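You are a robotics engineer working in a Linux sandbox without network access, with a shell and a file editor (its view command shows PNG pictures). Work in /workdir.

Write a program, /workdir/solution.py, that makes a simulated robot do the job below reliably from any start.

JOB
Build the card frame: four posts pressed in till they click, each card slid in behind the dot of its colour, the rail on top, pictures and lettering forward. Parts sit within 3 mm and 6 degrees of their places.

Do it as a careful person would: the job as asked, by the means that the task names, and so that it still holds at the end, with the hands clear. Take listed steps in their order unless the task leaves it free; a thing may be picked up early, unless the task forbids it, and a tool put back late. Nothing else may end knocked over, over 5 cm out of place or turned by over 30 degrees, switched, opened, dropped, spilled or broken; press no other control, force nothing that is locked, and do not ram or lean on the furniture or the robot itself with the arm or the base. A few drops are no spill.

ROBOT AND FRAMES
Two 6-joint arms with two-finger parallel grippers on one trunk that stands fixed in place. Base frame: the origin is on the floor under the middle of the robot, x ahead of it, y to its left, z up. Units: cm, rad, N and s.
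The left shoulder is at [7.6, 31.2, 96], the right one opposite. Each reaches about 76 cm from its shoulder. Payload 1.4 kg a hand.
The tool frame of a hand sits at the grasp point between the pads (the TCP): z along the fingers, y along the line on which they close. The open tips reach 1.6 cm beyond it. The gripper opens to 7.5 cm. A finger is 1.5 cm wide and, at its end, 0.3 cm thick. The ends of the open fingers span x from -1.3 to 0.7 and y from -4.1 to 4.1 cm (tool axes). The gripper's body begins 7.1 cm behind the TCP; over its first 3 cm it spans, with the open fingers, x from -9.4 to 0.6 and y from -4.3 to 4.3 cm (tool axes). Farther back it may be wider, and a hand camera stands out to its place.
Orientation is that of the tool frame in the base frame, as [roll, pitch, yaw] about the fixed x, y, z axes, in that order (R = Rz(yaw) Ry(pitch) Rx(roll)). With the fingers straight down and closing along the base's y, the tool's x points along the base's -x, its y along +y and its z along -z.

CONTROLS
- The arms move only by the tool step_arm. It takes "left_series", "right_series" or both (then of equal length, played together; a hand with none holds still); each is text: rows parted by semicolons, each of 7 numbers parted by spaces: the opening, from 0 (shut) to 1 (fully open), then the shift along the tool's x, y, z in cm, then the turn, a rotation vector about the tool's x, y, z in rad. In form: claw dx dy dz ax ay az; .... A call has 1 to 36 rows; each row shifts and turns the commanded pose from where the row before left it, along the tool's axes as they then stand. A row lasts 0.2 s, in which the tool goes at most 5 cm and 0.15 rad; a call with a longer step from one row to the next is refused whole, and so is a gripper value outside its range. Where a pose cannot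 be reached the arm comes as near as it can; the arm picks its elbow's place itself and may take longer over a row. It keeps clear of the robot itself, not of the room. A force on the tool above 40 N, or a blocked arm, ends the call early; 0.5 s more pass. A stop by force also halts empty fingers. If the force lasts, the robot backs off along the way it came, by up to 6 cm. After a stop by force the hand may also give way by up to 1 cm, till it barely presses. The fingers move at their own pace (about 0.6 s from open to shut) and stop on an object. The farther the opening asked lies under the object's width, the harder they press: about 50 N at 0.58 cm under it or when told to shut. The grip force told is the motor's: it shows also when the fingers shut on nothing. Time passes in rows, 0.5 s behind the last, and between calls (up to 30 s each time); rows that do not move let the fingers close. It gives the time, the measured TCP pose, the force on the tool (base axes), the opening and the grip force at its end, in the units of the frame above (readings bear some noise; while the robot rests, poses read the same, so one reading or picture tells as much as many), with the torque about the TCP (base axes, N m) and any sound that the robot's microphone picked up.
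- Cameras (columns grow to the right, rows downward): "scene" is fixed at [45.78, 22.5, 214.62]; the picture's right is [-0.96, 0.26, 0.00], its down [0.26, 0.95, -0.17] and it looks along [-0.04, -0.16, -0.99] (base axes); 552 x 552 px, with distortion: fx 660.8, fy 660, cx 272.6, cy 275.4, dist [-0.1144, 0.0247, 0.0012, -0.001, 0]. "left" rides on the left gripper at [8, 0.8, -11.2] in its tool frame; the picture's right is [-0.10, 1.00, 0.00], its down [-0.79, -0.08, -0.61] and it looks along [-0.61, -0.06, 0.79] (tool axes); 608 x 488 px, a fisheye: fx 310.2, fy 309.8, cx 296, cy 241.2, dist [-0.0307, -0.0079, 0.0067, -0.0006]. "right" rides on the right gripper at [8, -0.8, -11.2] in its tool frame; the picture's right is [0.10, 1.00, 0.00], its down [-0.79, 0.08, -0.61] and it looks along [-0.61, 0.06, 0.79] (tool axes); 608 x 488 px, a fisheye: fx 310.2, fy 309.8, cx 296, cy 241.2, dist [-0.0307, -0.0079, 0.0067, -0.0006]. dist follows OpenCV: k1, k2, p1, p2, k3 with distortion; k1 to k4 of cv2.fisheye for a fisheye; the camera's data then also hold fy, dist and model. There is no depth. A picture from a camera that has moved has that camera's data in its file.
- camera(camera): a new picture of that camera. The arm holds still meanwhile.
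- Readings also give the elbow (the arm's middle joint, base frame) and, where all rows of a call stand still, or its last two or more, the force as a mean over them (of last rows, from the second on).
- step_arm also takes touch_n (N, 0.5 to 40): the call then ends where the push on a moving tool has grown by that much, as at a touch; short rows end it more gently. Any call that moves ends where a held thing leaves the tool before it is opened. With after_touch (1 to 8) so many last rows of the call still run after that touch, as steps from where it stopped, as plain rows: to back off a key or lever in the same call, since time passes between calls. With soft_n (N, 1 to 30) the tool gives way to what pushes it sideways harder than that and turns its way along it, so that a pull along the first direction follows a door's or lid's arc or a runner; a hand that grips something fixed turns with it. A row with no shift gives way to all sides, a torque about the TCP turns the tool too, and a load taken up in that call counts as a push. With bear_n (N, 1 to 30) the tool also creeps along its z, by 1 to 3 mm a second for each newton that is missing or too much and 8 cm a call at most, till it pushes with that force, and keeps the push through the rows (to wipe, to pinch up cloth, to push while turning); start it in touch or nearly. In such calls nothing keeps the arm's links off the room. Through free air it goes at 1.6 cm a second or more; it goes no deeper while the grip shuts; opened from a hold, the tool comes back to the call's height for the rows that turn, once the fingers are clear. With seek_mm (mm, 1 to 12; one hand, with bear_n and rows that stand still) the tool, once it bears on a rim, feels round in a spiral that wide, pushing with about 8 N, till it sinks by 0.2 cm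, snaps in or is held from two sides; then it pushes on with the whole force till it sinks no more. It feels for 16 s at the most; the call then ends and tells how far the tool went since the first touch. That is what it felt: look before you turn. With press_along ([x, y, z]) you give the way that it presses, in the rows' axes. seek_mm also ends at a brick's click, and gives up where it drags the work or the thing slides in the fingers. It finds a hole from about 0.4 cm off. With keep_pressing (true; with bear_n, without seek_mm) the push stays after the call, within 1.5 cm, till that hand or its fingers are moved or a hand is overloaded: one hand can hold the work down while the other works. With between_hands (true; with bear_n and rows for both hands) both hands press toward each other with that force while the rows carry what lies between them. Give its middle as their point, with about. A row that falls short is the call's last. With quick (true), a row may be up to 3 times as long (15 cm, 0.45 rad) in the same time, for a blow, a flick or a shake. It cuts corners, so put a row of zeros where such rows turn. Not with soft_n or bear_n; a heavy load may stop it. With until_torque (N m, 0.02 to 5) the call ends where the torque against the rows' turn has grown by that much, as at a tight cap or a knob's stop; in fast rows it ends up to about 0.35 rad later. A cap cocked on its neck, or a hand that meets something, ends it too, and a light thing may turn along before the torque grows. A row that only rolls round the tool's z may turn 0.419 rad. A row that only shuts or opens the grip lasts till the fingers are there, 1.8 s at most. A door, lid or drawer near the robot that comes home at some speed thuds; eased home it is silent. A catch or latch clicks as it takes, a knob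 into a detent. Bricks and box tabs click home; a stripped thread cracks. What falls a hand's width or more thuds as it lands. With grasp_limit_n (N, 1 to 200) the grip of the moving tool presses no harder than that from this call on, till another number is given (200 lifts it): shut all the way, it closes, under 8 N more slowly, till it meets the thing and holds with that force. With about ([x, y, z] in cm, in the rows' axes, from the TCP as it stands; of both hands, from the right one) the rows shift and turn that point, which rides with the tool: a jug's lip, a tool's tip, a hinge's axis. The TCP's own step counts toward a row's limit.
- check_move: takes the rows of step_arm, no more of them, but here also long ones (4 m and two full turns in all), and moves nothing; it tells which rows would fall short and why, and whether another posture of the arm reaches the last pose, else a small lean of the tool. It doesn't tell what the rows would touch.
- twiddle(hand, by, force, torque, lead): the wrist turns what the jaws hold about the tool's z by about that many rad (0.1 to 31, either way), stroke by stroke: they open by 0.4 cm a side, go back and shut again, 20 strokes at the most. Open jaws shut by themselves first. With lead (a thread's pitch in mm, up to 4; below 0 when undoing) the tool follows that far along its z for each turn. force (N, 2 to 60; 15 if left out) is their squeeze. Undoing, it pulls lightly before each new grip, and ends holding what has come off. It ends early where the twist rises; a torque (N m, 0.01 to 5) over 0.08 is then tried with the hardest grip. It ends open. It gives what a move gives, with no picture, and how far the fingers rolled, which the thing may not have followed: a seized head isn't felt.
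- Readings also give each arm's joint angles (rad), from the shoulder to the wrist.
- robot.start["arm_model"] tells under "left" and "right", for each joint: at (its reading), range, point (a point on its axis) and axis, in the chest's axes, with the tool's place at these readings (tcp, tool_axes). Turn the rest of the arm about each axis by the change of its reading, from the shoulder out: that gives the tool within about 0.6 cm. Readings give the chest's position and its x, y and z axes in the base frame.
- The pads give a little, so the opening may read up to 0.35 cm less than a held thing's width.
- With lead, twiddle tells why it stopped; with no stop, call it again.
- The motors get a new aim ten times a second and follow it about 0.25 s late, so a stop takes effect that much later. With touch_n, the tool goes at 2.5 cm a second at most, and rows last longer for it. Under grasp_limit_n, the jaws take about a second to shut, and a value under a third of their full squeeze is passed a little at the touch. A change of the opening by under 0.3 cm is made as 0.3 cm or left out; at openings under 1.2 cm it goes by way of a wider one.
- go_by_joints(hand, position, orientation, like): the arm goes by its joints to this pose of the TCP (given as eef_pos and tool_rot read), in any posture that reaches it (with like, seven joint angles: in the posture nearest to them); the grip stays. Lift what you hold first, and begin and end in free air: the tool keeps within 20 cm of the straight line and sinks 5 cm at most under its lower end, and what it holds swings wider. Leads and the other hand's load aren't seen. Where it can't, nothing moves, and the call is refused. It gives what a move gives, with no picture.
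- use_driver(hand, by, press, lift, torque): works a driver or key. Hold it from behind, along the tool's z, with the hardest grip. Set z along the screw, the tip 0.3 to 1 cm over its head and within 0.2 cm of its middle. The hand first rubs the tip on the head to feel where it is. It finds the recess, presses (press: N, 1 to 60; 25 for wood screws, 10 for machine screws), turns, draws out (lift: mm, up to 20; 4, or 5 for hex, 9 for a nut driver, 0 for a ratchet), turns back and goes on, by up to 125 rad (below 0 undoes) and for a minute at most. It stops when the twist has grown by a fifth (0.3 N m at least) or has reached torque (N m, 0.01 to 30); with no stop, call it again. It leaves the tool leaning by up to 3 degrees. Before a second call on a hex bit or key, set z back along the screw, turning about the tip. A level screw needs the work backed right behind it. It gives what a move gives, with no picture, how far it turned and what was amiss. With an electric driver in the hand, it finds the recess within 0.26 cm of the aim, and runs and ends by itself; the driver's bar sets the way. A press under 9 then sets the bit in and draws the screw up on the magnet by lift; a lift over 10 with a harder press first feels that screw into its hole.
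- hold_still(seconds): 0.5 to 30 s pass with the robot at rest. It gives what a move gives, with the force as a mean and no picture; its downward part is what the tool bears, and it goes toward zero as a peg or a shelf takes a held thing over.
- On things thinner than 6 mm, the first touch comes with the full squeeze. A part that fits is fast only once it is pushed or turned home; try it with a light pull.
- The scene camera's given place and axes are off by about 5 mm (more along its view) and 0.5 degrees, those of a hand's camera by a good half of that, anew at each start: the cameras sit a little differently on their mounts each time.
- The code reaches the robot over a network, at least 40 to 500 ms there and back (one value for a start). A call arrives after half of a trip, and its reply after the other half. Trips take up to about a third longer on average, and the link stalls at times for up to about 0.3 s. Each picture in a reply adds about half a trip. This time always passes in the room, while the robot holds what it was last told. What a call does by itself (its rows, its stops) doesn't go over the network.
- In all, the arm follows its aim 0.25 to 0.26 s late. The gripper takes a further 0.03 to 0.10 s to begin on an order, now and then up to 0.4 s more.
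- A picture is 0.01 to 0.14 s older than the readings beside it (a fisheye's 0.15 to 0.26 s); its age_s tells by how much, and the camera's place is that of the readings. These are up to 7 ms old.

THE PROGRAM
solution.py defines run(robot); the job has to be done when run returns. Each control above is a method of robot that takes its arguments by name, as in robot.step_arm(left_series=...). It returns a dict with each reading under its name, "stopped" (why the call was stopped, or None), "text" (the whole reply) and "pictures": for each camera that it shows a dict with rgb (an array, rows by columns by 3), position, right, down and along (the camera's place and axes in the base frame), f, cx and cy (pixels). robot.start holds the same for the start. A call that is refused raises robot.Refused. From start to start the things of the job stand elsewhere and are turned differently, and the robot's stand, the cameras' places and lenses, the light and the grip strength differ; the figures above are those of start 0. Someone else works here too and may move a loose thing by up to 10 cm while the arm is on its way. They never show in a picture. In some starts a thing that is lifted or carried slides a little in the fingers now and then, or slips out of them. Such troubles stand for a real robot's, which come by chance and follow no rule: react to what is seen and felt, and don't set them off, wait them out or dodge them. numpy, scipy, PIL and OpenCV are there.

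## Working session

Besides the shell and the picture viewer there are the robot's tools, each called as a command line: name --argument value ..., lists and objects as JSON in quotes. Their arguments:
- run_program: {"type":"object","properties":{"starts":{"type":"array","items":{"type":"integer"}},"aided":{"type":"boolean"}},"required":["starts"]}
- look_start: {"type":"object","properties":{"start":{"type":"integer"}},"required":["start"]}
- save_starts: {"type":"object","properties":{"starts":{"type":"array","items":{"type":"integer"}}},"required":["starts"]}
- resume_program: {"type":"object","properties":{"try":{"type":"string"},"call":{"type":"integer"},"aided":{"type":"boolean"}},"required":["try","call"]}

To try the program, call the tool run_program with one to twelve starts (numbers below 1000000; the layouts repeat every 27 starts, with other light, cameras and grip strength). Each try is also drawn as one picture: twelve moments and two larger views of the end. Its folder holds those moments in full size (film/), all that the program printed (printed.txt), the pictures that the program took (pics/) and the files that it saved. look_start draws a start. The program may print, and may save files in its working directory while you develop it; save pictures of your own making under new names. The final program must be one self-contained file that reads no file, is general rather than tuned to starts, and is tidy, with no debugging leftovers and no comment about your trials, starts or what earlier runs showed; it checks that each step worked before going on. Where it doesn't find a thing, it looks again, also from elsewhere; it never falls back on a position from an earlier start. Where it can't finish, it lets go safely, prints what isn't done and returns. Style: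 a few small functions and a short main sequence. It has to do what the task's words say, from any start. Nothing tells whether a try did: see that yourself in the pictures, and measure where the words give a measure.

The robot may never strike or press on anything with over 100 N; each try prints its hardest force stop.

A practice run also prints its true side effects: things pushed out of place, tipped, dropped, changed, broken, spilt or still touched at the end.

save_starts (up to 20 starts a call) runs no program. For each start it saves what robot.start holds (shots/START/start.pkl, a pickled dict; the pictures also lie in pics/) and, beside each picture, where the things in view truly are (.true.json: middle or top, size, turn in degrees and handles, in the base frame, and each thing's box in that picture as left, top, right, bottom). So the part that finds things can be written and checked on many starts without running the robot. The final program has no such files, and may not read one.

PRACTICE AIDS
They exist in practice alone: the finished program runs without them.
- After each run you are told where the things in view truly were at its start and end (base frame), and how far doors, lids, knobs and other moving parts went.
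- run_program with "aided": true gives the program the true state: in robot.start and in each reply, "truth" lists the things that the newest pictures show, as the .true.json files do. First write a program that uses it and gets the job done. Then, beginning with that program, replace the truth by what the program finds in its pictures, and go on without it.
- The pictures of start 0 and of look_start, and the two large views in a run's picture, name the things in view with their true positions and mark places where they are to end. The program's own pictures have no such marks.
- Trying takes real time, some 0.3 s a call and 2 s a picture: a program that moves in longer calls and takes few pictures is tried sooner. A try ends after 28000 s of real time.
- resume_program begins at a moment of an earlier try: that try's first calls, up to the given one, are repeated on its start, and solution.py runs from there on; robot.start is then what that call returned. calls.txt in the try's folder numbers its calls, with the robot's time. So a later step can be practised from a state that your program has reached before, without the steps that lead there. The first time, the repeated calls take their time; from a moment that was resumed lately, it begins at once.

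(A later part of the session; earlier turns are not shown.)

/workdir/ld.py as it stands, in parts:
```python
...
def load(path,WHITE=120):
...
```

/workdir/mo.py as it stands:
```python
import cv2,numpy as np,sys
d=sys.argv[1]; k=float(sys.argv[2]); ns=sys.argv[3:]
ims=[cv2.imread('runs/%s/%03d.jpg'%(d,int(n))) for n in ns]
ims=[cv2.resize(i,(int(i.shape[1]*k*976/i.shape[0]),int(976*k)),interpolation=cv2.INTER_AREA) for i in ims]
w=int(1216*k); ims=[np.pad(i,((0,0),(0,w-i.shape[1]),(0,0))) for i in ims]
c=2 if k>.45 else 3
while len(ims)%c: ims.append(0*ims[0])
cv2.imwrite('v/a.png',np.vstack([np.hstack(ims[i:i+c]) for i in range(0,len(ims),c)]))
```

run_program --starts '[30,34,37,38,41,45,50,53,57,68,77,80]' --aided true

```text
start 30: the program ran to its end; ended at 612 s after 359 calls; force stops 0; side effects: none; picture: runs/038_start30/film.png
truly, at the start (base frame, cm): frame base middle [50.0, 7.1, 76.1], turned -95.0 degrees; prize card middle [56.9, -17.6, 81.1], turned -93.0 degrees; prize card middle [51.0, -14.8, 81.1], turned -93.0 degrees; prize card middle [44.9, -16.8, 81.1], turned -93.0 degrees; frame rail middle [38.7, 8.4, 75.8], turned -85.0 degrees; grooved post middle [39.9, 36.9, 82.4], turned -83.0 degrees; grooved post middle [49.8, 38.1, 82.4], turned -83.0 degrees; grooved post middle [40.6, 31.3, 82.4], turned -83.0 degrees; grooved post middle [50.5, 32.5, 82.4], turned -83.0 degrees; post holder middle [45.2, 34.7, 76.1], turned -83.0 degrees; card holder middle [51.0, -16.0, 76.3], turned -93.0 degrees; quarter coin middle [64.3, -42.0, 75.5], turned -174.0 degrees; quarter coin middle [64.3, -38.4, 75.5], turned 4.0 degrees; nickel coin middle [64.3, -45.6, 75.5], turned -3.0 degrees; plastic drawer tag middle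 [62.0, -26.0, 75.3], turned -90.0 degrees; coin dish middle [66.5, -42.0, 75.7], turned -90.0 degrees
truly, at the end (base frame, cm): frame base middle [38.4, 7.4, 76.1], turned -86.0 degrees; prize card middle [37.9, 15.8, 82.3], turned -86.0 degrees; prize card middle [38.4, 7.4, 82.3], turned -86.0 degrees; prize card middle [38.9, -1.0, 82.3], turned -87.0 degrees; frame rail middle [38.3, 7.3, 88.5], turned -86.0 degrees; grooved post middle [38.1, 11.6, 82.5], turned -86.0 degrees; grooved post middle [38.6, 3.2, 82.5], turned -86.0 degrees; grooved post middle [37.6, 20.0, 82.5], turned -86.0 degrees; grooved post middle [39.1, -5.2, 82.5], turned -86.0 degrees; post holder middle [45.2, 34.7, 76.1], turned -83.0 degrees
truly, parts that move: battery tester test button slides from 0 (shut) to 3 (open) mm: -0 at the start, -0 to -0 on the way, -0 at the end; tag printer clear button slides from 0 (shut) to 3 (open) mm: -0 at the start, -0 to -0 on the way, -0 at the end; tag printer m button slides from 0 (shut) to 3 (open) mm: -0 at the start, -0 to -0 on the way, -0 at the end; tag printer print button slides from 0 (shut) to 3 (open) mm: -0 at the start, -0 to -0 on the way, -0 at the end; card scanner scan button slides from 0 (shut) to 3 (open) mm: -0 at the start, -0 to -0 on the way, -0 at the end; heat press power switch turns from 0 (shut) to 50 (open) degrees: -0 at the start, -0 to -0 on the way, -0 at the end; tag printer o button slides from 0 (shut) to 3 (open) mm: -0 at the start, -0 to -0 on the way, -0 at the end; tag printer r button slides from 0 (shut) to 3 (open) mm: -0 at the start, -0 to -0 on the way, -0 at the end

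start 34: the program ran to its end; ended at 554 s after 292 calls; force stops 0; side effects: none; picture: runs/038_start34/film.png
truly, at the start (base frame, cm): frame base middle [41.9, -14.2, 76.1], turned -81.0 degrees; prize card middle [42.9, -38.9, 81.1], turned -80.0 degrees; prize card middle [36.6, -37.6, 81.1], turned -80.0 degrees; prize card middle [31.1, -41.0, 81.1], turned -80.0 degrees; frame rail middle [30.3, -11.1, 75.8], turned -97.0 degrees; grooved post middle [36.4, 13.5, 82.4], turned -89.0 degrees; grooved post middle [46.4, 13.6, 82.4], turned -89.0 degrees; grooved post middle [36.5, 7.9, 82.4], turned -89.0 degrees; grooved post middle [46.5, 8.0, 82.4], turned -89.0 degrees; transfer coaster middle [56.5, 43.0, 76.0], turned -3.0 degrees; transfer coaster middle [56.5, 43.0, 75.3], turned 3.0 degrees; card holder middle [36.8, -38.7, 76.3], turned -80.0 degrees; sponge middle [56.5, 28.0, 76.5]; paint mixer run button middle [60.2, 54.5, 79.3], slid to -0.0 (shut 0.0, open 0.3); block battery middle [53.5, -28.5, 75.8], turned -90.0 degrees; battery tester test button middle [57.7, -19.0, 77.8], slid to -0.0 (shut 0.0, open 0.3)
truly, at the end (base frame, cm): frame base middle [41.9, -14.2, 76.1], turned -81.0 degrees; prize card middle [40.6, -6.0, 82.3], turned -81.0 degrees; prize card middle [41.9, -14.1, 82.3], turned -81.0 degrees; prize card middle [43.3, -22.5, 82.3], turned -81.0 degrees; frame rail middle [41.9, -14.2, 88.5], turned -81.0 degrees; grooved post middle [39.9, -1.8, 82.5], turned -81.0 degrees; grooved post middle [41.2, -10.1, 82.5], turned -81.0 degrees; grooved post middle [42.5, -18.4, 82.5], turned -81.0 degrees; grooved post middle [43.9, -26.6, 82.5], turned -81.0 degrees; card holder middle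 [36.8, -38.7, 76.3], turned -80.0 degrees; plastic drawer tag middle [52.0, -46.0, 75.3], turned -90.0 degrees; plastic drawer tag middle [52.0, -38.0, 75.3], turned -90.0 degrees; tag printer print button middle [57.4, -49.8, 78.8], slid to -0.0 (shut 0.0, open 0.3); tag printer clear button middle [57.4, -38.2, 78.8], slid to -0.0 (shut 0.0, open 0.3); quarter coin middle [54.3, -58.4, 75.5], turned 4.0 degrees; transfer coaster middle [56.5, 43.0, 76.0], turned -3.0 degrees
truly, parts that move: paint mixer run button slides from 0 (shut) to 3 (open) mm: -0 at the start, -0 to -0 on the way, -0 at the end; battery tester test button slides from 0 (shut) to 3 (open) mm: -0 at the start, -0 to -0 on the way, -0 at the end; tag printer print button slides from 0 (shut) to 3 (open) mm: -0 at the start, -0 to -0 on the way, -0 at the end; tag printer clear button slides from 0 (shut) to 3 (open) mm: -0 at the start, -0 to -0 on the way, -0 at the end; card scanner scan button slides from 0 (shut) to 3 (open) mm: -0 at the start, -0 to -0 on the way, -0 at the end; tag printer m button slides from 0 (shut) to 3 (open) mm: -0 at the start, -0 to -0 on the way, -0 at the end; tag printer o button slides from 0 (shut) to 3 (open) mm: -0 at the start, -0 to -0 on the way, -0 at the end

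start 37: the program ran to its end; ended at 504 s after 298 calls; force stops 0; side effects: none; picture: runs/038_start37/film.png
truly, at the start (base frame, cm): frame base middle [47.6, 8.6, 76.1], turned -92.0 degrees; prize card middle [46.8, -20.4, 81.1], turned -82.0 degrees; prize card middle [40.5, -18.8, 81.1], turned -82.0 degrees; prize card middle [34.9, -22.0, 81.1], turned -82.0 degrees; frame rail middle [39.5, 9.9, 75.8], turned -94.0 degrees; grooved post middle [36.5, 36.8, 82.4], turned -77.0 degrees; grooved post middle [46.2, 39.1, 82.4], turned -77.0 degrees; grooved post middle [37.8, 31.3, 82.4], turned -77.0 degrees; grooved post middle [47.5, 33.6, 82.4], turned -77.0 degrees; card holder middle [40.7, -20.0, 76.3], turned -82.0 degrees; post holder middle [42.0, 35.2, 76.1], turned -77.0 degrees; quarter coin middle [59.3, -38.4, 75.5], turned 4.0 degrees; quarter coin middle [59.3, -42.0, 75.5], turned -174.0 degrees; nickel coin middle [59.3, -45.6, 75.5], turned -3.0 degrees; plastic drawer tag middle [57.0, -26.0, 75.3], turned -90.0 degrees; tag printer print button middle [62.4, -29.8, 78.8], slid to -0.0 (shut 0.0, open 0.3)
truly, at the end (base frame, cm): frame base middle [34.7, 2.9, 76.1], turned -91.0 degrees; prize card middle [34.9, 11.2, 82.3], turned -91.0 degrees; prize card middle [34.7, 2.9, 82.3], turned -91.0 degrees; prize card middle [34.6, -5.5, 82.3], turned -91.0 degrees; frame rail middle [34.8, 2.8, 88.5], turned -91.0 degrees; grooved post middle [34.8, 7.1, 82.5], turned -91.0 degrees; grooved post middle [34.7, -1.3, 82.5], turned -91.0 degrees; grooved post middle [35.0, 15.5, 82.5], turned -91.0 degrees; grooved post middle [34.5, -9.7, 82.5], turned -91.0 degrees; post holder middle [42.0, 35.2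, 76.1], turned -77.0 degrees; card holder middle [40.7, -20.0, 76.3], turned -82.0 degrees; nickel coin middle [59.3, -45.6, 75.5], turned -3.0 degrees; quarter coin middle [59.3, -42.0, 75.5], turned -174.0 degrees
truly, parts that move: tag printer print button slides from 0 (shut) to 3 (open) mm: -0 at the start, -0 to -0 on the way, -0 at the end; battery tester test button slides from 0 (shut) to 3 (open) mm: -0 at the start, -0 to -0 on the way, -0 at the end; tag printer clear button slides from 0 (shut) to 3 (open) mm: -0 at the start, -0 to -0 on the way, -0 at the end; paint mixer run button slides from 0 (shut) to 3 (open) mm: -0 at the start, -0 to -0 on the way, -0 at the end; mixer cup turns from 0 (shut) to 360 (open) degrees: 0 at the start, 0 to 0 on the way, 0 at the end; tag printer r button slides from 0 (shut) to 3 (open) mm: -0 at the start, -0 to -0 on the way, -0 at the end; tag printer o button slides from 0 (shut) to 3 (open) mm: -0 at the start, -0 to -0 on the way, -0 at the end

start 38: the program ran to its end; ended at 466 s after 257 calls; force stops 0; side effects: none; picture: runs/038_start38/film.png
truly, at the start (base frame, cm): frame base middle [49.0, -14.8, 76.1], turned -93.0 degrees; prize card middle [48.0, -41.2, 81.1], turned -96.0 degrees; prize card middle [42.2, -38.2, 81.1], turned -96.0 degrees; prize card middle [36.0, -39.9, 81.1], turned -96.0 degrees; frame rail middle [41.0, -12.2, 75.8], turned -93.0 degrees; grooved post middle [38.1, 13.8, 82.4], turned -64.0 degrees; grooved post middle [47.1, 18.1, 82.4], turned -64.0 degrees; grooved post middle [40.5, 8.8, 82.4], turned -64.0 degrees; grooved post middle [49.5, 13.1, 82.4], turned -64.0 degrees; card holder middle [42.1, -39.4, 76.3], turned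 -96.0 degrees; post holder middle [43.8, 13.5, 76.1], turned -64.0 degrees; transfer coaster middle [61.5, 43.0, 76.0], turned -3.0 degrees; transfer coaster middle [61.5, 43.0, 75.3], turned 3.0 degrees; sponge middle [61.5, 28.0, 76.5]; paint mixer run button middle [65.2, 54.5, 79.3], slid to -0.0 (shut 0.0, open 0.3); plastic drawer tag middle [57.0, -46.0, 75.3], turned -90.0 degrees
truly, at the end (base frame, cm): frame base middle [47.5, -16.2, 76.1], turned -93.0 degrees; prize card middle [48.0, -7.9, 82.3], turned -93.0 degrees; prize card middle [47.6, -16.2, 82.3], turned -93.0 degrees; prize card middle [47.1, -24.5, 82.3], turned -93.0 degrees; frame rail middle [47.6, -16.3, 88.5], turned -93.0 degrees; grooved post middle [47.3, -20.4, 82.5], turned -92.0 degrees; grooved post middle [48.2, -3.6, 82.5], turned -93.0 degrees; grooved post middle [47.8, -12.0, 82.5], turned -93.0 degrees; grooved post middle [46.9, -28.8, 82.5], turned -92.0 degrees; card holder middle [42.1, -39.4, 76.3], turned -96.0 degrees; plastic drawer tag middle [57.0, -46.0, 75.3], turned -90.0 degrees; plastic drawer tag middle [57.0, -38.0, 75.3], turned -90.0 degrees
truly, parts that move: paint mixer run button slides from 0 (shut) to 3 (open) mm: -0 at the start, -0 to -0 on the way, -0 at the end; battery tester test button slides from 0 (shut) to 3 (open) mm: -0 at the start, -0 to -0 on the way, -0 at the end; card scanner scan button slides from 0 (shut) to 3 (open) mm: -0 at the start, -0 to -0 on the way, -0 at the end; tag printer clear button slides from 0 (shut) to 3 (open) mm: -0 at the start, -0 to -0 on the way, -0 at the end; tag printer m button slides from 0 (shut) to 3 (open) mm: -0 at the start, -0 to -0 on the way, -0 at the end; tag printer o button slides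 from 0 (shut) to 3 (open) mm: -0 at the start, -0 to -0 on the way, -0 at the end; tag printer print button slides from 0 (shut) to 3 (open) mm: -0 at the start, -0 to -0 on the way, -0 at the end; tag printer r button slides from 0 (shut) to 3 (open) mm: -0 at the start, -0 to -0 on the way, -0 at the end

start 41: the program ran to its end; ended at 667 s after 282 calls; force stops 0; side effects: none; picture: runs/038_start41/film.png
truly, at the start (base frame, cm): frame base middle [52.5, 1.1, 76.1], turned -103.0 degrees; prize card middle [53.3, -27.3, 81.1], turned -87.0 degrees; prize card middle [47.2, -25.1, 81.1], turned -87.0 degrees; prize card middle [41.3, -27.8, 81.1], turned -87.0 degrees; frame rail middle [40.9, -0.1, 75.8], turned -87.0 degrees; grooved post middle [43.7, 33.5, 82.4], turned -109.0 degrees; grooved post middle [53.1, 30.2, 82.4], turned -109.0 degrees; grooved post middle [41.9, 28.2, 82.4], turned -109.0 degrees; grooved post middle [51.3, 24.9, 82.4], turned -109.0 degrees; card holder middle [47.3, -26.3, 76.3], turned -87.0 degrees; block battery middle [63.5, -13.5, 75.8], turned -90.0 degrees; post holder middle [47.5, 29.2, 76.1], turned -109.0 degrees; plastic drawer tag middle [62.0, -23.0, 75.3], turned -90.0 degrees; battery tester test button middle [67.7, -4.0, 77.8], slid to -0.0 (shut 0.0, open 0.3); tag printer clear button middle [67.4, -23.2, 78.8], slid to -0.0 (shut 0.0, open 0.3); block battery middle [68.5, -13.5, 75.8], turned -90.0 degrees
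truly, at the end (base frame, cm): frame base middle [40.8, -2.7, 76.1], turned -86.0 degrees; prize card middle [53.3, -27.3, 81.1], turned -87.0 degrees; prize card middle [47.2, -25.1, 81.1], turned -87.0 degrees; prize card middle [41.3, -27.8, 81.1], turned -87.0 degrees; frame rail middle [50.4, 47.9, 75.8], turned -57.0 degrees; grooved post middle [43.7, 33.5, 82.4], turned -109.0 degrees; grooved post middle [40.0, 9.9, 82.5], turned -86.0 degrees; grooved post middle [42.2, -13.4, 78.0], turned 30.0 degrees; grooved post middle [40.5, 1.5, 82.5], turned -86.0 degrees; post holder middle [47.5, 29.2, 76.1], turned -109.0 degrees; card holder middle [47.3, -26.3, 76.3], turned -87.0 degrees
truly, parts that move: battery tester test button slides from 0 (shut) to 3 (open) mm: -0 at the start, -0 to -0 on the way, -0 at the end; tag printer clear button slides from 0 (shut) to 3 (open) mm: -0 at the start, -0 to -0 on the way, -0 at the end; heat press power switch turns from 0 (shut) to 50 (open) degrees: -0 at the start, -0 to -0 on the way, -0 at the end; tag printer print button slides from 0 (shut) to 3 (open) mm: -0 at the start, -0 to -0 on the way, -0 at the end; tag printer o button slides from 0 (shut) to 3 (open) mm: -0 at the start, -0 to -0 on the way, -0 at the end
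Setback: the post has not clicked
Setback: the post is not where it was
Setback: cannot find the post
Setback: cannot find the post
Setback: cannot find the post
Setback: cannot find the post
Setback: cannot find the post
Setback: cannot find the post
Not done: a post, a post, the green card, the red card, the blue card, the rail

start 45: the program ran to its end; ended at 477 s after 303 calls; force stops 0; side effects: none; picture: runs/038_start45/film.png
truly, at the start (base frame, cm): frame base middle [44.9, 0.8, 76.1], turned -96.0 degrees; prize card middle [50.7, -27.4, 81.1], turned -94.0 degrees; prize card middle [44.9, -24.7, 81.1], turned -94.0 degrees; prize card middle [38.7, -26.7, 81.1], turned -94.0 degrees; frame rail middle [35.0, -0.5, 75.8], turned -88.0 degrees; grooved post middle [40.0, 29.4, 82.4], turned -81.0 degrees; grooved post middle [49.9, 31.0, 82.4], turned -81.0 degrees; grooved post middle [40.9, 23.9, 82.4], turned -81.0 degrees; grooved post middle [50.8, 25.5, 82.4], turned -81.0 degrees; post holder middle [45.4, 27.5, 76.1], turned -81.0 degrees; card holder middle [44.8, -25.9, 76.3], turned -94.0 degrees; colored pencil middle [64.0, 11.4, 83.3], turned 0.0 degrees; cased trading card middle [61.0, 22.5, 75.3], turned -90.0 degrees; block battery middle [58.5, -13.5, 75.8], turned -90.0 degrees; cased trading card middle [61.0, 31.0, 75.3], turned -91.0 degrees; plastic drawer tag middle [57.0, -23.0, 75.3], turned -90.0 degrees
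truly, at the end (base frame, cm): frame base middle [41.9, -1.8, 76.1], turned -88.0 degrees; prize card middle [41.6, 6.6, 82.3], turned -88.0 degrees; prize card middle [42.0, -1.9, 82.3], turned -88.0 degrees; prize card middle [42.3, -10.3, 82.3], turned -88.0 degrees; frame rail middle [41.9, -1.8, 88.5], turned -88.0 degrees; grooved post middle [41.8, 2.4, 82.5], turned -87.0 degrees; grooved post middle [42.1, -6.0, 82.5], turned -88.0 degrees; grooved post middle [41.4, 10.7, 82.5], turned -88.0 degrees; grooved post middle [42.5, -14.4, 82.5], turned -88.0 degrees; post holder middle [45.4, 27.5, 76.1], turned -81.0 degrees; card holder middle [44.8, -25.9, 76.3], turned -94.0 degrees; quarter coin middle [59.3, -47.0, 75.5], turned -174.0 degrees; nickel coin middle [59.3, -50.6, 75.5], turned -3.0 degrees; quarter coin middle [59.3, -43.4, 75.5], turned 4.0 degrees
truly, parts that move: tag printer clear button slides from 0 (shut) to 3 (open) mm: -0 at the start, -0 to -0 on the way, -0 at the end; battery tester test button slides from 0 (shut) to 3 (open) mm: -0 at the start, -0 to -0 on the way, -0 at the end; card scanner scan button slides from 0 (shut) to 3 (open) mm: -0 at the start, -0 to -0 on the way, -0 at the end; tag printer m button slides from 0 (shut) to 3 (open) mm: -0 at the start, -0 to -0 on the way, -0 at the end; tag printer print button slides from 0 (shut) to 3 (open) mm: -0 at the start, -0 to -0 on the way, -0 at the end; tag printer r button slides from 0 (shut) to 3 (open) mm: -0 at the start, -0 to -0 on the way, -0 at the end; tag printer o button slides from 0 (shut) to 3 (open) mm: -0 at the start, -0 to -0 on the way, -0 at the end; tag printer s button slides from 0 (shut) to 3 (open) mm: -0 at the start, -0 to -0 on the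 way, -0 at the end

start 50: the program ran to its end; ended at 702 s after 352 calls; force stops 0; side effects: none; picture: runs/038_start50/film.png
truly, at the start (base frame, cm): frame base middle [58.9, 1.7, 76.1], turned -102.0 degrees; prize card middle [57.5, -26.3, 81.1], turned -93.0 degrees; prize card middle [51.6, -23.5, 81.1], turned -93.0 degrees; prize card middle [45.5, -25.6, 81.1], turned -93.0 degrees; frame rail middle [47.3, 4.9, 75.8], turned -97.0 degrees; grooved post middle [44.4, 29.6, 82.4], turned -86.0 degrees; grooved post middle [54.3, 30.3, 82.4], turned -86.0 degrees; grooved post middle [44.8, 24.0, 82.4], turned -86.0 degrees; grooved post middle [54.7, 24.8, 82.4], turned -86.0 degrees; card holder middle [51.6, -24.7, 76.3], turned -93.0 degrees; post holder middle [49.6, 27.2, 76.1], turned -86.0 degrees
truly, at the end (base frame, cm): frame base middle [43.9, -0.8, 76.1], turned -93.0 degrees; prize card middle [44.3, 7.7, 82.3], turned -93.0 degrees; prize card middle [43.9, -0.9, 82.3], turned -93.0 degrees; prize card middle [43.5, -9.2, 82.3], turned -93.0 degrees; frame rail middle [44.0, -0.8, 88.5], turned -93.0 degrees; grooved post middle [44.1, 3.4, 82.5], turned -93.0 degrees; grooved post middle [43.7, -5.0, 82.5], turned -93.0 degrees; grooved post middle [44.6, 11.8, 82.5], turned -93.0 degrees; grooved post middle [43.3, -13.3, 82.5], turned -93.0 degrees; post holder middle [49.5, 27.2, 76.1], turned -86.0 degrees; card holder middle [49.8, -25.7, 76.3], turned -111.0 degrees
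truly, parts that move: battery tester test button slides from 0 (shut) to 3 (open) mm: -0 at the start, -0 to -0 on the way, -0 at the end; paint mixer run button slides from 0 (shut) to 3 (open) mm: -0 at the start, -0 to -0 on the way, -0 at the end; tag printer clear button slides from 0 (shut) to 3 (open) mm: -0 at the start, -0 to -0 on the way, -0 at the end; tag printer print button slides from 0 (shut) to 3 (open) mm: -0 at the start, -0 to -0 on the way, -0 at the end; tag printer o button slides from 0 (shut) to 3 (open) mm: -0 at the start, -0 to -0 on the way, -0 at the end; tag printer s button slides from 0 (shut) to 3 (open) mm: -0 at the start, -0 to -0 on the way, -0 at the end; tag printer r button slides from 0 (shut) to 3 (open) mm: -0 at the start, -0 to -0 on the way, -0 at the end; tag printer m button slides from 0 (shut) to 3 (open) mm: -0 at the start, -0 to -0 on the way, -0 at the end

start 53: the program ran to its end; ended at 542 s after 293 calls; force stops 0; side effects: none; picture: runs/038_start53/film.png
truly, at the start (base frame, cm): frame base middle [53.3, -9.5, 76.1], turned -75.0 degrees; prize card middle [54.9, -36.5, 81.1], turned -81.0 degrees; prize card middle [48.6, -35.2, 81.1], turned -81.0 degrees; prize card middle [43.1, -38.5, 81.1], turned -81.0 degrees; frame rail middle [38.1, -10.6, 75.8], turned -93.0 degrees; grooved post middle [45.0, 24.2, 82.4], turned -118.0 degrees; grooved post middle [53.8, 19.5, 82.4], turned -118.0 degrees; grooved post middle [42.4, 19.2, 82.4], turned -118.0 degrees; grooved post middle [51.2, 14.6, 82.4], turned -118.0 degrees; card holder middle [48.8, -36.3, 76.3], turned -81.0 degrees; post holder middle [48.1, 19.4, 76.1], turned -118.0 degrees; block battery middle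 [63.5, -23.5, 75.8], turned -90.0 degrees; transfer coaster middle [66.5, 48.0, 76.0], turned -3.0 degrees; transfer coaster middle [66.5, 48.0, 75.3], turned 3.0 degrees
truly, at the end (base frame, cm): frame base middle [38.3, -11.4, 76.1], turned -89.0 degrees; prize card middle [38.1, -2.9, 82.3], turned -89.0 degrees; prize card middle [38.3, -11.3, 82.3], turned -89.0 degrees; prize card middle [38.4, -19.8, 82.3], turned -89.0 degrees; frame rail middle [38.3, -11.4, 88.5], turned -89.0 degrees; grooved post middle [38.0, 1.2, 82.5], turned 91.0 degrees; grooved post middle [38.4, -15.6, 82.5], turned 91.0 degrees; grooved post middle [38.2, -7.2, 82.5], turned 91.0 degrees; grooved post middle [38.5, -24.0, 82.5], turned -89.0 degrees; card holder middle [48.8, -36.3, 76.3], turned -81.0 degrees
truly, parts that move: battery tester test button slides from 0 (shut) to 3 (open) mm: -0 at the start, -0 to -0 on the way, -0 at the end; paint mixer run button slides from 0 (shut) to 3 (open) mm: -0 at the start, -0 to -0 on the way, -0 at the end; tag printer clear button slides from 0 (shut) to 3 (open) mm: -0 at the start, -0 to -0 on the way, -0 at the end; tag printer print button slides from 0 (shut) to 3 (open) mm: -0 at the start, -0 to -0 on the way, -0 at the end; tag printer m button slides from 0 (shut) to 3 (open) mm: -0 at the start, -0 to -0 on the way, -0 at the end; tag printer o button slides from 0 (shut) to 3 (open) mm: -0 at the start, -0 to -0 on the way, -0 at the end; tag printer r button slides from 0 (shut) to 3 (open) mm: -0 at the start, -0 to -0 on the way, -0 at the end

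start 57: the program ran to its end; ended at 707 s after 360 calls; force stops 0; side effects: none; picture: runs/038_start57/film.png
truly, at the start (base frame, cm): frame base middle [50.0, 7.1, 76.1], turned -95.0 degrees; prize card middle [56.9, -17.6, 81.1], turned -93.0 degrees; prize card middle [51.0, -14.8, 81.1], turned -93.0 degrees; prize card middle [44.9, -16.8, 81.1], turned -93.0 degrees; frame rail middle [38.7, 8.4, 75.8], turned -85.0 degrees; grooved post middle [39.9, 36.9, 82.4], turned -83.0 degrees; grooved post middle [49.8, 38.1, 82.4], turned -83.0 degrees; grooved post middle [40.6, 31.3, 82.4], turned -83.0 degrees; grooved post middle [50.5, 32.5, 82.4], turned -83.0 degrees; post holder middle [45.2, 34.7, 76.1], turned -83.0 degrees; card holder middle [51.0, -16.0, 76.3], turned -93.0 degrees; quarter coin middle [64.3, -42.0, 75.5], turned -174.0 degrees; quarter coin middle [64.3, -38.4, 75.5], turned 4.0 degrees; nickel coin middle [64.3, -45.6, 75.5], turned -3.0 degrees; plastic drawer tag middle [62.0, -26.0, 75.3], turned -90.0 degrees; coin dish middle [66.5, -42.0, 75.7], turned -90.0 degrees
truly, at the end (base frame, cm): frame base middle [38.5, 7.5, 76.1], turned -86.0 degrees; prize card middle [37.9, 15.9, 82.3], turned -86.0 degrees; prize card middle [38.5, 7.5, 82.3], turned -86.0 degrees; prize card middle [39.2, -0.9, 82.3], turned -86.0 degrees; frame rail middle [38.5, 7.5, 88.5], turned -86.0 degrees; grooved post middle [38.2, 11.7, 82.5], turned -85.0 degrees; grooved post middle [38.8, 3.3, 82.5], turned -86.0 degrees; grooved post middle [37.6, 20.1, 82.5], turned -85.0 degrees; grooved post middle [39.4, -5.1, 82.5], turned -86.0 degrees; post holder middle [45.2, 34.7, 76.1], turned -83.0 degrees
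truly, parts that move: battery tester test button slides from 0 (shut) to 3 (open) mm: -0 at the start, -0 to -0 on the way, -0 at the end; tag printer clear button slides from 0 (shut) to 3 (open) mm: -0 at the start, -0 to -0 on the way, -0 at the end; tag printer m button slides from 0 (shut) to 3 (open) mm: -0 at the start, -0 to -0 on the way, -0 at the end; tag printer print button slides from 0 (shut) to 3 (open) mm: -0 at the start, -0 to -0 on the way, -0 at the end; paint mixer run button slides from 0 (shut) to 3 (open) mm: -0 at the start, -0 to -0 on the way, -0 at the end; mixer cup turns from 0 (shut) to 360 (open) degrees: 0 at the start, 0 to 0 on the way, 0 at the end; tag printer o button slides from 0 (shut) to 3 (open) mm: -0 at the start, -0 to -0 on the way, -0 at the end; tag printer r button slides from 0 (shut) to 3 (open) mm: -0 at the start, -0 to -0 on the way, -0 at the end
Setback: the left arm was stopped (stopped in row 7 (left hand): the held thing left the tool; the commanded pose is now the measured one)

start 68: the program ran to its end; ended at 669 s after 359 calls; force stops 0; side effects: none; picture: runs/038_start68/film.png
truly, at the start (base frame, cm): frame base middle [52.5, 1.1, 76.1], turned -103.0 degrees; prize card middle [53.3, -27.3, 81.1], turned -87.0 degrees; prize card middle [47.2, -25.1, 81.1], turned -87.0 degrees; prize card middle [41.3, -27.8, 81.1], turned -87.0 degrees; frame rail middle [40.9, -0.1, 75.8], turned -87.0 degrees; grooved post middle [43.7, 33.5, 82.4], turned -109.0 degrees; grooved post middle [53.1, 30.2, 82.4], turned -109.0 degrees; grooved post middle [41.9, 28.2, 82.4], turned -109.0 degrees; grooved post middle [51.3, 24.9, 82.4], turned -109.0 degrees; post holder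 middle [47.5, 29.2, 76.1], turned -109.0 degrees; card holder middle [47.3, -26.3, 76.3], turned -87.0 degrees; colored pencil middle [69.0, 11.4, 83.3], turned 0.0 degrees; quarter coin middle [64.3, -43.4, 75.5], turned 4.0 degrees; quarter coin middle [64.3, -47.0, 75.5], turned -174.0 degrees; cased trading card middle [66.0, 22.5, 75.3], turned -90.0 degrees; plastic drawer tag middle [62.0, -31.0, 75.3], turned -90.0 degrees
truly, at the end (base frame, cm): frame base middle [41.0, -3.6, 76.1], turned -86.0 degrees; prize card middle [40.4, 4.9, 82.3], turned -86.0 degrees; prize card middle [41.0, -3.6, 82.3], turned -86.0 degrees; prize card middle [41.6, -11.9, 82.3], turned -86.0 degrees; frame rail middle [41.0, -3.6, 88.5], turned -86.0 degrees; grooved post middle [41.9, -16.1, 82.5], turned 94.0 degrees; grooved post middle [40.1, 9.0, 82.5], turned -86.0 degrees; grooved post middle [41.3, -7.8, 82.5], turned 94.0 degrees; grooved post middle [40.7, 0.6, 82.5], turned -86.0 degrees; card holder middle [46.4, -27.9, 76.3], turned -110.0 degrees; post holder middle [47.5, 29.2, 76.1], turned -109.0 degrees
truly, parts that move: tag printer clear button slides from 0 (shut) to 3 (open) mm: -0 at the start, -0 to -0 on the way, -0 at the end; battery tester test button slides from 0 (shut) to 3 (open) mm: -0 at the start, -0 to -0 on the way, -0 at the end; heat press power switch turns from 0 (shut) to 50 (open) degrees: -0 at the start, -0 to -0 on the way, -0 at the end; tag printer print button slides from 0 (shut) to 3 (open) mm: -0 at the start, -0 to -0 on the way, -0 at the end; tag printer r button slides from 0 (shut) to 3 (open) mm: -0 at the start, -0 to -0 on the way, -0 at the end; tag printer m button slides from 0 (shut) to 3 (open) mm: -0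 at the start, -0 to -0 on the way, -0 at the end; tag printer s button slides from 0 (shut) to 3 (open) mm: -0 at the start, -0 to -0 on the way, -0 at the end; tag printer t button slides from 0 (shut) to 3 (open) mm: -0 at the start, -0 to -0 on the way, -0 at the end

start 77: the program ran to its end; ended at 538 s after 329 calls; force stops 0; side effects: none; picture: runs/038_start77/film.png
truly, at the start (base frame, cm): frame base middle [58.9, 1.7, 76.1], turned -102.0 degrees; prize card middle [57.5, -26.3, 81.1], turned -93.0 degrees; prize card middle [51.6, -23.5, 81.1], turned -93.0 degrees; prize card middle [45.5, -25.6, 81.1], turned -93.0 degrees; frame rail middle [47.3, 4.9, 75.8], turned -97.0 degrees; grooved post middle [44.4, 29.6, 82.4], turned -86.0 degrees; grooved post middle [54.3, 30.3, 82.4], turned -86.0 degrees; grooved post middle [44.8, 24.0, 82.4], turned -86.0 degrees; grooved post middle [54.7, 24.8, 82.4], turned -86.0 degrees; card holder middle [51.6, -24.7, 76.3], turned -93.0 degrees; block battery middle [68.5, -13.5, 75.8], turned -90.0 degrees; post holder middle [49.6, 27.2, 76.1], turned -86.0 degrees; plastic drawer tag middle [67.0, -23.0, 75.3], turned -90.0 degrees
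truly, at the end (base frame, cm): frame base middle [44.1, -0.8, 76.1], turned -92.0 degrees; prize card middle [44.4, 7.7, 82.3], turned -92.0 degrees; prize card middle [44.1, -0.8, 82.3], turned -92.0 degrees; prize card middle [43.8, -9.2, 82.3], turned -93.0 degrees; frame rail middle [44.1, -0.8, 88.5], turned -92.0 degrees; grooved post middle [44.3, 3.4, 82.5], turned -92.0 degrees; grooved post middle [43.9, -5.0, 82.5], turned -92.0 degrees; grooved post middle [44.6, 11.8, 82.5], turned -92.0 degrees; grooved post middle [43.6, -13.4, 82.5], turned -92.0 degrees; post holder middle [49.5, 27.2, 76.1], turned -86.0 degrees; card holder middle [49.3, -25.6, 76.3], turned -106.0 degrees
truly, parts that move: battery tester test button slides from 0 (shut) to 3 (open) mm: -0 at the start, -0 to -0 on the way, -0 at the end; paint mixer run button slides from 0 (shut) to 3 (open) mm: -0 at the start, -0 to -0 on the way, -0 at the end; tag printer clear button slides from 0 (shut) to 3 (open) mm: -0 at the start, -0 to -0 on the way, -0 at the end; tag printer print button slides from 0 (shut) to 3 (open) mm: -0 at the start, -0 to -0 on the way, -0 at the end; tag printer o button slides from 0 (shut) to 3 (open) mm: -0 at the start, -0 to -0 on the way, -0 at the end; tag printer r button slides from 0 (shut) to 3 (open) mm: -0 at the start, -0 to -0 on the way, -0 at the end; tag printer s button slides from 0 (shut) to 3 (open) mm: -0 at the start, -0 to -0 on the way, -0 at the end; tag printer m button slides from 0 (shut) to 3 (open) mm: -0 at the start, -0 to -0 on the way, -0 at the end

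start 80: the program ran to its end; ended at 811 s after 414 calls; force stops 0; side effects: none; picture: runs/038_start80/film.png
truly, at the start (base frame, cm): frame base middle [53.3, -9.5, 76.1], turned -75.0 degrees; prize card middle [54.9, -36.5, 81.1], turned -81.0 degrees; prize card middle [48.6, -35.2, 81.1], turned -81.0 degrees; prize card middle [43.1, -38.5, 81.1], turned -81.0 degrees; frame rail middle [38.1, -10.6, 75.8], turned -93.0 degrees; grooved post middle [45.0, 24.2, 82.4], turned -118.0 degrees; grooved post middle [53.8, 19.5, 82.4], turned -118.0 degrees; grooved post middle [42.4, 19.2, 82.4], turned -118.0 degrees; grooved post middle [51.2, 14.6, 82.4], turned -118.0 degrees; card holder middle [48.8, -36.3, 76.3], turned -81.0 degrees; block battery middle [63.5, -23.5, 75.8], turned -90.0 degrees; plastic drawer tag middle [62.0, -33.0, 75.3], turned -90.0 degrees; battery tester test button middle [67.7, -14.0, 77.8], slid to -0.0 (shut 0.0, open 0.3); tag printer clear button middle [67.4, -33.2, 78.8], slid to -0.0 (shut 0.0, open 0.3); block battery middle [68.5, -23.5, 75.8], turned -90.0 degrees; plastic drawer tag middle [62.0, -41.0, 75.3], turned -90.0 degrees
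truly, at the end (base frame, cm): frame base middle [39.1, -11.3, 76.1], turned -85.0 degrees; prize card middle [38.4, -2.8, 82.3], turned -85.0 degrees; prize card middle [39.1, -11.3, 82.3], turned -85.0 degrees; prize card middle [39.8, -19.7, 82.3], turned -85.0 degrees; frame rail middle [39.1, -11.3, 88.5], turned 95.0 degrees; grooved post middle [38.1, 1.3, 82.5], turned -85.0 degrees; grooved post middle [40.2, -23.9, 82.5], turned -85.0 degrees; grooved post middle [38.8, -7.1, 82.5], turned 95.0 degrees; grooved post middle [39.5, -15.5, 82.5], turned -85.0 degrees; card holder middle [48.8, -36.3, 76.3], turned -80.0 degrees
truly, parts that move: battery tester test button slides from 0 (shut) to 3 (open) mm: -0 at the start, -0 to -0 on the way, -0 at the end; tag printer clear button slides from 0 (shut) to 3 (open) mm: -0 at the start, -0 to -0 on the way, -0 at the end; paint mixer run button slides from 0 (shut) to 3 (open) mm: -0 at the start, -0 to -0 on the way, -0 at the end; mixer cup turns from 0 (shut) to 360 (open) degrees: 0 at the start, 0 to 0 on the way, 0 at the end; paint mixer battery cover turns from 0 (shut) to 110 (open) degrees: -0 at the start, -0 to -0 on the way, -0 at the end; tag printer print button slides from 0 (shut) to 3 (open) mm: -0 at the start, -0 to -0 on the way, -0 at the end; tag printer r button slides from 0 (shut) to 3 (open) mm: -0 at the start, -0 to -0 on the way, -0 at the end; tag printer m button slides from 0 (shut) to 3 (open) mm: -0 at the start, -0 to -0 on the way, -0 at the end
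Setback: the left arm was stopped (stopped in row 4 (left hand): the held thing left the tool; the commanded pose is now the measured one)
Setback: the rail had to be rolled over
Setback: the rail had to be rolled over
```

```bash
cd /workdir && python3 sm.py 038 | cut -c1-900; echo; grep -n "ASIDE\|plate\|find\|SETBACK\|DROP\|look" runs/038_start80/log.txt | sed -n 1,75p | cut -c1-150 | grep -v "jump.*xx" | awk '/plate|ASIDE|SETBACK|DROP|find/{if(p)print p; p=""; print; next}{p=$0}'; grep TRUTH runs/038_start80/log.txt | grep -o "('rail[^)]*)"
```

```text
runs/038_start30 | P-4.2 l p1:. | P-12.6 l p0:. | P4.2 l p3:. | P12.6 l p9:. | ASIDE rail | DRAG base | DRAG card | RELAY. | G-8.4 l p1:...... z-0.04 t431 | B8.4 r p2:. z0.02 t481 | R0.0 r p10:... z-0.07 t546 | RAIL0.0 l p0:. z0.00 t597
runs/038_start34 | P4.2 r p2:. | P-12.6 l p0:. | P-4.2 l p6:. | P12.6 r p12:.. press30 | B8.4 r p4:.. z0.01 t320 | R0.0 r p9:..... z-0.11 t412 | G-8.4 r p14:.. z0.05 t475 | RAIL0.0 r p0:.. z0.02 t536
runs/038_start37 | P-4.2 l p0:. | P-12.6 l p0:. | P4.2 l p2:.. | P12.6 l p8:. | ASIDE rail | DRAG base | B8.4 r p0:.... z-0.03 t343 | R0.0 r p1:. z-0.05 t387 | G-8.4 r p6:. z-0.10 t436 | RAIL0.0 l p0:.. z0.05 t489
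runs/038_start38 | P-4.2 r p2:. | P4.2 r p6:. press30 | P-12.6 l p8:. | P12.6 r p16:. | DRAG base | R0.0 r p4:. z-0.19 t300 | B8.4 r p5:. z-0.02 t349 | G-8.4 r p7:. z-0.01 t399 | RAIL0.0 r p54:.. z-0.00 t451
runs/038_start41 | P-4.2 l p4:.. | ASIDE rail | DRAG base | P-12.6 l p0:. | DRAG base | P4.2 l p3: h.69>.81SLID[ 0.89 -0.01 1.85 0.03 -0.52 -0.1 ]. press30 press35 | SETBACK the post has not clicked | P4.2 r p0: | SETBACK the post is not where it was | STRAY ends 0.60 0.60 | STRAY ends 0.60 0.60 | STRAY ends 0.60 0.60 | STRAY ends 0.60 0.60 | STRAY ends 0.60 0.60 | SETBACK cannot find the post | STRAY ends 0.60 0.60 | STRAY ends 0.60 0.60 | STRAY ends 0.60 0.60 | STRAY ends 0.60 0.60 | STRAY ends 0.60 0.60 | SETBACK cannot find the post | STRAY ends 0.60 0.60 | STRAY ends 0.60 0.60 | STRAY ends 0.60 0.60 | STRAY ends 0.60 0.60 | STRAY ends 0.60 0.60 | SETBACK cannot find the post | STRAY ends 0.60 0.60 | STRAY ends 0.60 0.60 | STRAY ends 0.60 0.60 | STRAY ends 0.60 0.60 | STRAY ends 0.60 0.60 | SETBACK cannot find the post | STRAY ends 0.60 0.60 | STRAY ends 0.60 0.60 | STRAY ends 0.60 0
runs/038_start45 | P-4.2 l p0:. | P-12.6 l p0:. | P4.2 l p4:.. | P12.6 l p15:. | DRAG base | RELAY.. | G-8.4 l p5:. z-0.03 t327 | B8.4 r p2:. z-0.03 t372 | R0.0 r p3:. z-0.04 t413 | RAIL-0.0 r p53:.. z0.01 t463
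runs/038_start50 | P-4.2 l p14:.. | ASIDE rail | DRAG base | P-12.6 l p0:. | P4.2 l p4:. | P12.6 l p16:... | DRAG card | RELAY. | G-8.4 l p28:. z-0.04 t500 | B8.4 r p1:. z-0.03 t559 | R0.0 r p4:.. z-0.06 t622 | RAIL0.0 l p3:.. z0.02 t685
runs/038_start53 | P-4.2 l p19:.. | ASIDE rail | DRAG base | P-12.6 l p0:.. | P4.2 l p15:. | P12.6 r p20:. | R0.0 r p4:. z-0.08 t368 | B8.4 r p4:.. z0.03 t431 | G-8.4 r p8:. z-0.03 t481 | RAIL0.0 l p9:. z0.02 t528
runs/038_start57 | P-4.2 l p1:. | P-12.6 l p0:. | P4.2 l p3:. | P12.6 l p9:. | ASIDE rail | SETBACK the left arm was stopped (stopped in row 7 (left hand): the held thing left the tool; the commanded po | DROP rail left [ 37.52 8. 79.85 113.88 123.83 -14.81] 256.4 | ASIDE rail | DRAG base | DRAG card | RELAY. | G-8.4 l p2:.. z-0.01 t494 | B8.4 r p3:... z0.04 t568 | R-0.0 r p17:.. z-0.06 t637 | RAIL0.0 l p0: h.58 h.58. z0.02 t690
runs/038_start68 | P-4.2 l p4:... | ASIDE rail | DRAG base | P-12.6 l p0:. | DRAG base | P4.2 l p3:.. | P12.6 l p13:. | DRAG base | DRAG card | B8.4 r p4:. z-0.00 t463 | R0.0 r p4:.. z-0.04 t525 | G-8.4 r p17:.... z-0.00 t600 | RAIL-0.0 l p2:. z0.01 t653
runs/038_start77 | P-4.2 l p14:. | ASIDE rail | DRAG base | P-12.6 l p0:. | P4.2 l p4:. | P12.6 l p16:. | DRAG card | RELAY. | G-8.4 l p28:... z-0.03 t382 | B8.4 r p1:. z-0.04 t428 | R-0.0 r p4:. z-0.02 t473 | RAIL0.0 l p3: h.58. h.58. z0.01 t525
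runs/038_start80 | P-4.2 l p19:.. | ASIDE rail | SETBACK the left arm was stopped (stopped in row 4 (left hand): the held thing left the tool; the commanded po | DROP rail left [ 35.44 -7.37 91.9 121.22 113.52 -20.74] 114.5 | ASIDE rail h.32>.94SLID[-0.62 0.01 0.62 -0.14 6.01 -0.33] | SETBACK the rail had to be rolled over | ASIDE rail | SETBACK the rail had to be rolled over | DRAG base | P-12.6 l p1:. | DRAG base | P4.2 l p8:.. | P12.6 l p21:. | DRAG base | B8.4 r p4:... z0.05 t595 | R0.0 r p4:.... z-0.15 t681 | G-8.4 r p8:. z-0.06 t738 | RAIL0.0 l p10:. z0.03 t795

1:find base [0.68 0.76 0.94 0.48 0.48 0.49 0.51 0.48 0.6 ]
2:find rail [0.68 0.98 0.98 0.58 0.58 0.57 0.57 0.67 0.66 0.78 0.78 0.62 0.62 0.59 0.58 0.52 0.52]
3:find post holder [0.68 0.86 0.84 0.46 0.47 0.33 0.3  0.31 0.29]
4:find card holder [0.68 0.68 0.84]
6:look 2 r t12 0.91 1132 jump [-0.48 -0.09 -0.64 -0.14  2.68 -0.85]
7:plate -1 0 0 nan nan
8:plate 1 49 42 0.518108 0.22028135
41:look 13 l t89 0.85 1008 jump [ 0.28  0.08 -0.09 -1.15 -0.38  0.5 ]
42:ASIDE rail 982 [37.9  39.96 75.    0.    0.   86.11] 3.186381587126951 16.134598683998924 left [  0.   0.   2.   0. 160.   0.]
48:look 16 l t109 0.71 365 jump [-0.01 -0.06 -0.02  0.26 -0.13 -0.08]
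51:SETBACK the left arm was stopped (stopped in row 4 (left hand): the held thing left the tool; the commanded pose is now the measured one)
53:DROP rail left [ 35.44  -7.37  91.9  121.22 113.52 -20.74] 114.5
55:find rail [0.68 0.02 0.97 1.01 0.56 0.6  0.57 0.61 0.67 0.71 0.7  0.74 0.53 0.57 0.52 0.56 0.48 0.51]
57:look 18 r t127 0.91 1284 jump [ 0.03 -0.08  0.07 -0.04  0.24  0.19]
58:plate -1 49 42 0.234796 0.22050013
60:look 19 l t133 0.85 991 jump [-0.06 -0.12  0.05 -0.07 -0.03 -0.05]
61:ASIDE rail 1000 [  48.43   67.5    77.41 -103.77  -42.06   29.45] 93.64927731118938 57.71211623014986 left [ -4.    -0.    -0.3   31.26   0.   177.
70:look 23 l t166 0.99 91 rail 0.99 91 s0.98 jump [ 0.  0.  0. -0. -0. -0.]
71:SETBACK the rail had to be rolled over
74:find rail [ 0.68 -0.01]
76:look 25 l t187 0.81 1239 jump [ 0.04  0.02  0.02 -0.08 -0.03  0.09]
77:find rail [0.68 0.03 0.07 0.06 0.07 0.03 0.04 0.01]
79:look 27 r t193 0.87 1174 jump [-0.1   0.08  0.17  0.08 -0.1  -0.13]
80:find rail [ 0.68 -0.01  0.5   0.46  0.43  0.39  0.75  0.71  0.16  0.14  0.29  0.46  0.26  0.4   0.77  0.8   0.13  0.06]
82:look 29 l t199 0.83 1081 jump [ 0.12 -0.23 -0.23 -0.1   0.06 -0.17]
83:plate -1 0 0 nan nan
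84:plate 1 49 42 0.60319686 0.25474247
86:look 30 l t200 0.82 1087 jump [-0.13  0.05  0.25  0.13 -0.01  0.2 ]
87:ASIDE rail 1058 [ 46.5   56.91  76.44 -35.95  15.08 -43.79] 36.09978797874885 57.2875747588604 left [  2.    -1.5    0.85 -89.   -15.69  15.69]
96:look 34 l t227 0.95 81 rail 0.95 81 s0.94 jump [ 0. -0.  0.  0.  0. -0.]
97:SETBACK the rail had to be rolled over
100:find rail [ 0.68 -0.    0.4   0.43  0.33  0.37  0.42  0.46]
102:look 36 l t250 0.80 1244 jump [ 0.02 -0.16 -0.03 -0.01 -0.01 -0.16]
103:find rail [ 0.68 -0.    0.04  0.06  0.03  0.04  0.07  0.01  0.03]
105:look 38 r t257 0.86 1168 jump [ 0.05 -0.05 -0.   -0.08  0.06 -0.08]
106:find rail [0.68 0.13 0.15 0.18 0.8  0.84 0.1  0.13 0.09 0.12 0.1  0.09 0.53 0.47 0.07 0.07]
108:look 40 l t262 0.86 1161 jump [ 0.03 -0.45  0.07  0.14 -0.06 -0.17]
109:plate -1 49 42 0.528095 0.25572178
('rail', 43.1, -9.6, 75.8, -96.0, 180)
('rail', 48.5, 65.4, 76.5, 45.0, 90)
('rail', 46.6, 55.6, 75.8, 135.0, 180)
```

```bash
cd /workdir && awk '/^TASK/{n++} n==3' runs/038_start41/log.txt | head -48 | cut -c1-200
```

```text
TASK a post 4.2 left 3.140212568388037 [ -0.2   0.    8.    0.  155.    0. ] t 194.8
look 33 l t198 0.86 460 post 0.92 48 s0.92 jump [ 0.09 -0.55  0.41  0.21  0.03  0.01]
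miss [ 0.09 -0.43  0.66  0.15  0.29 -0.15]
look 34 l t201 0.85 419 post 0.88 59 s0.88 jump [ 0.04  0.15 -0.06 -0.07  0.01 -0.02]
miss [-0.02  0.   -0.14 -0.13  0.03 -0.27]
width 1.93
look 35 l t207 0.80 357 jump [ 0.03 -0.03 -0.01  0.12  0.19  0.34]
grasp off [ 0.06 -0.01  0.25 -0.27 -0.11 -0.08]
hold 0.69 0.77 6
look 36 l t216 0.70 410 base 0.90 91 s0.84 post 0.49 104 s0.51 jump [-0.04  0.29 -0.26  0.02 -0.1   0.35]
look 37 r t218 0.91 768 base 0.95 190 s0.95 post 0.94 64 s0.94 jump [ 0.06  0.06  0.15  0.31 -0.29 -0.18]
in hand [ -0.02  -0.01   7.7    0.11 155.14   0.25]
hover [0. 0.] [ 0.09 -0.14  1.57  0.09 -0.14  1.57]
hover [0. 0.] [0.04 0.11 1.7  0.04 0.11 1.7 ]
sunk [-0.18  0.17  0.32 -0.18  0.17  0.32] [ 0.1 -0.7  0.9]
hold 0.69 0.81 6 SLID [ 0.89 -0.01  1.85  0.03 -0.52 -0.1 ]
look 38 l t227 0.80 380 base 0.82 55 s0.84 post 0.75 35 s0.76 jump [-0.17 -0.13  0.02  0.04 -0.05 -0.13]
look 39 r t218 0.91 741 base 0.94 178 s0.95 post 0.92 50 s0.93 jump [ 0.03  0.06 -0.   -0.01 -0.    0.02]
seen [ 0.04 -0.06 -1.74  0.04 -0.06 -1.74] [ -0.    -0.02   9.78   0.41 155.62   0.55]
press 12 [-1.29  1.2  -1.14  2.15  2.4   0.13] [-2.4  1.1  9.2]
press 18 [-1.45  1.3  -1.29  2.43  2.62  0.04] [ 0.9 -0.3 14.4]
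press 24 [-1.73  1.46 -1.52  2.8   3.12 -0.05] [-0.6  0.  19.7]
press 30 [-2.    1.65 -2.02  3.39  3.75 -0.23] [-1.4 -0.2 23.9]
press 35 [-2.18  1.68 -2.28  3.48  4.08 -0.25] [ 1.6 -1.7 28.3]
SETBACK the post has not clicked
KEEP state_245.pkl
TRUTH [('base', 40.8, -2.7, 76.1, -86.0, 0), ('card', 53.3, -27.3, 81.1, -87.0, 0), ('card', 47.2, -25.1, 81.1, -87.0, 0), ('card', 41.3, -27.8, 81.1, -87.0, 0), ('rail', 50.4, 47.9, 75.8, -57.0, 0), 
look 40 None t0 0.83 1654
KEEP state_253.pkl
KEEP state_253.pkl
```

```bash
cd /workdir && python3 mo.py 038_start41 .55 36 37 38 39 && cp v/a.png v/b.png && python3 - <<'E'
import pickle,cv2,numpy as np
ims=[]
for n in (14,15,20,21):
    d=pickle.load(open('/workdir/runs/038_start80/%03d.pkl'%n,'rb'))
    ims.append(np.asarray(d['pic']['rgb'])[:,:,2::-1])
cv2.imwrite('/workdir/v/a.png',np.vstack([np.hstack(ims[:2]),np.hstack(ims[2:])]))
E
```

```text
(no output)
```

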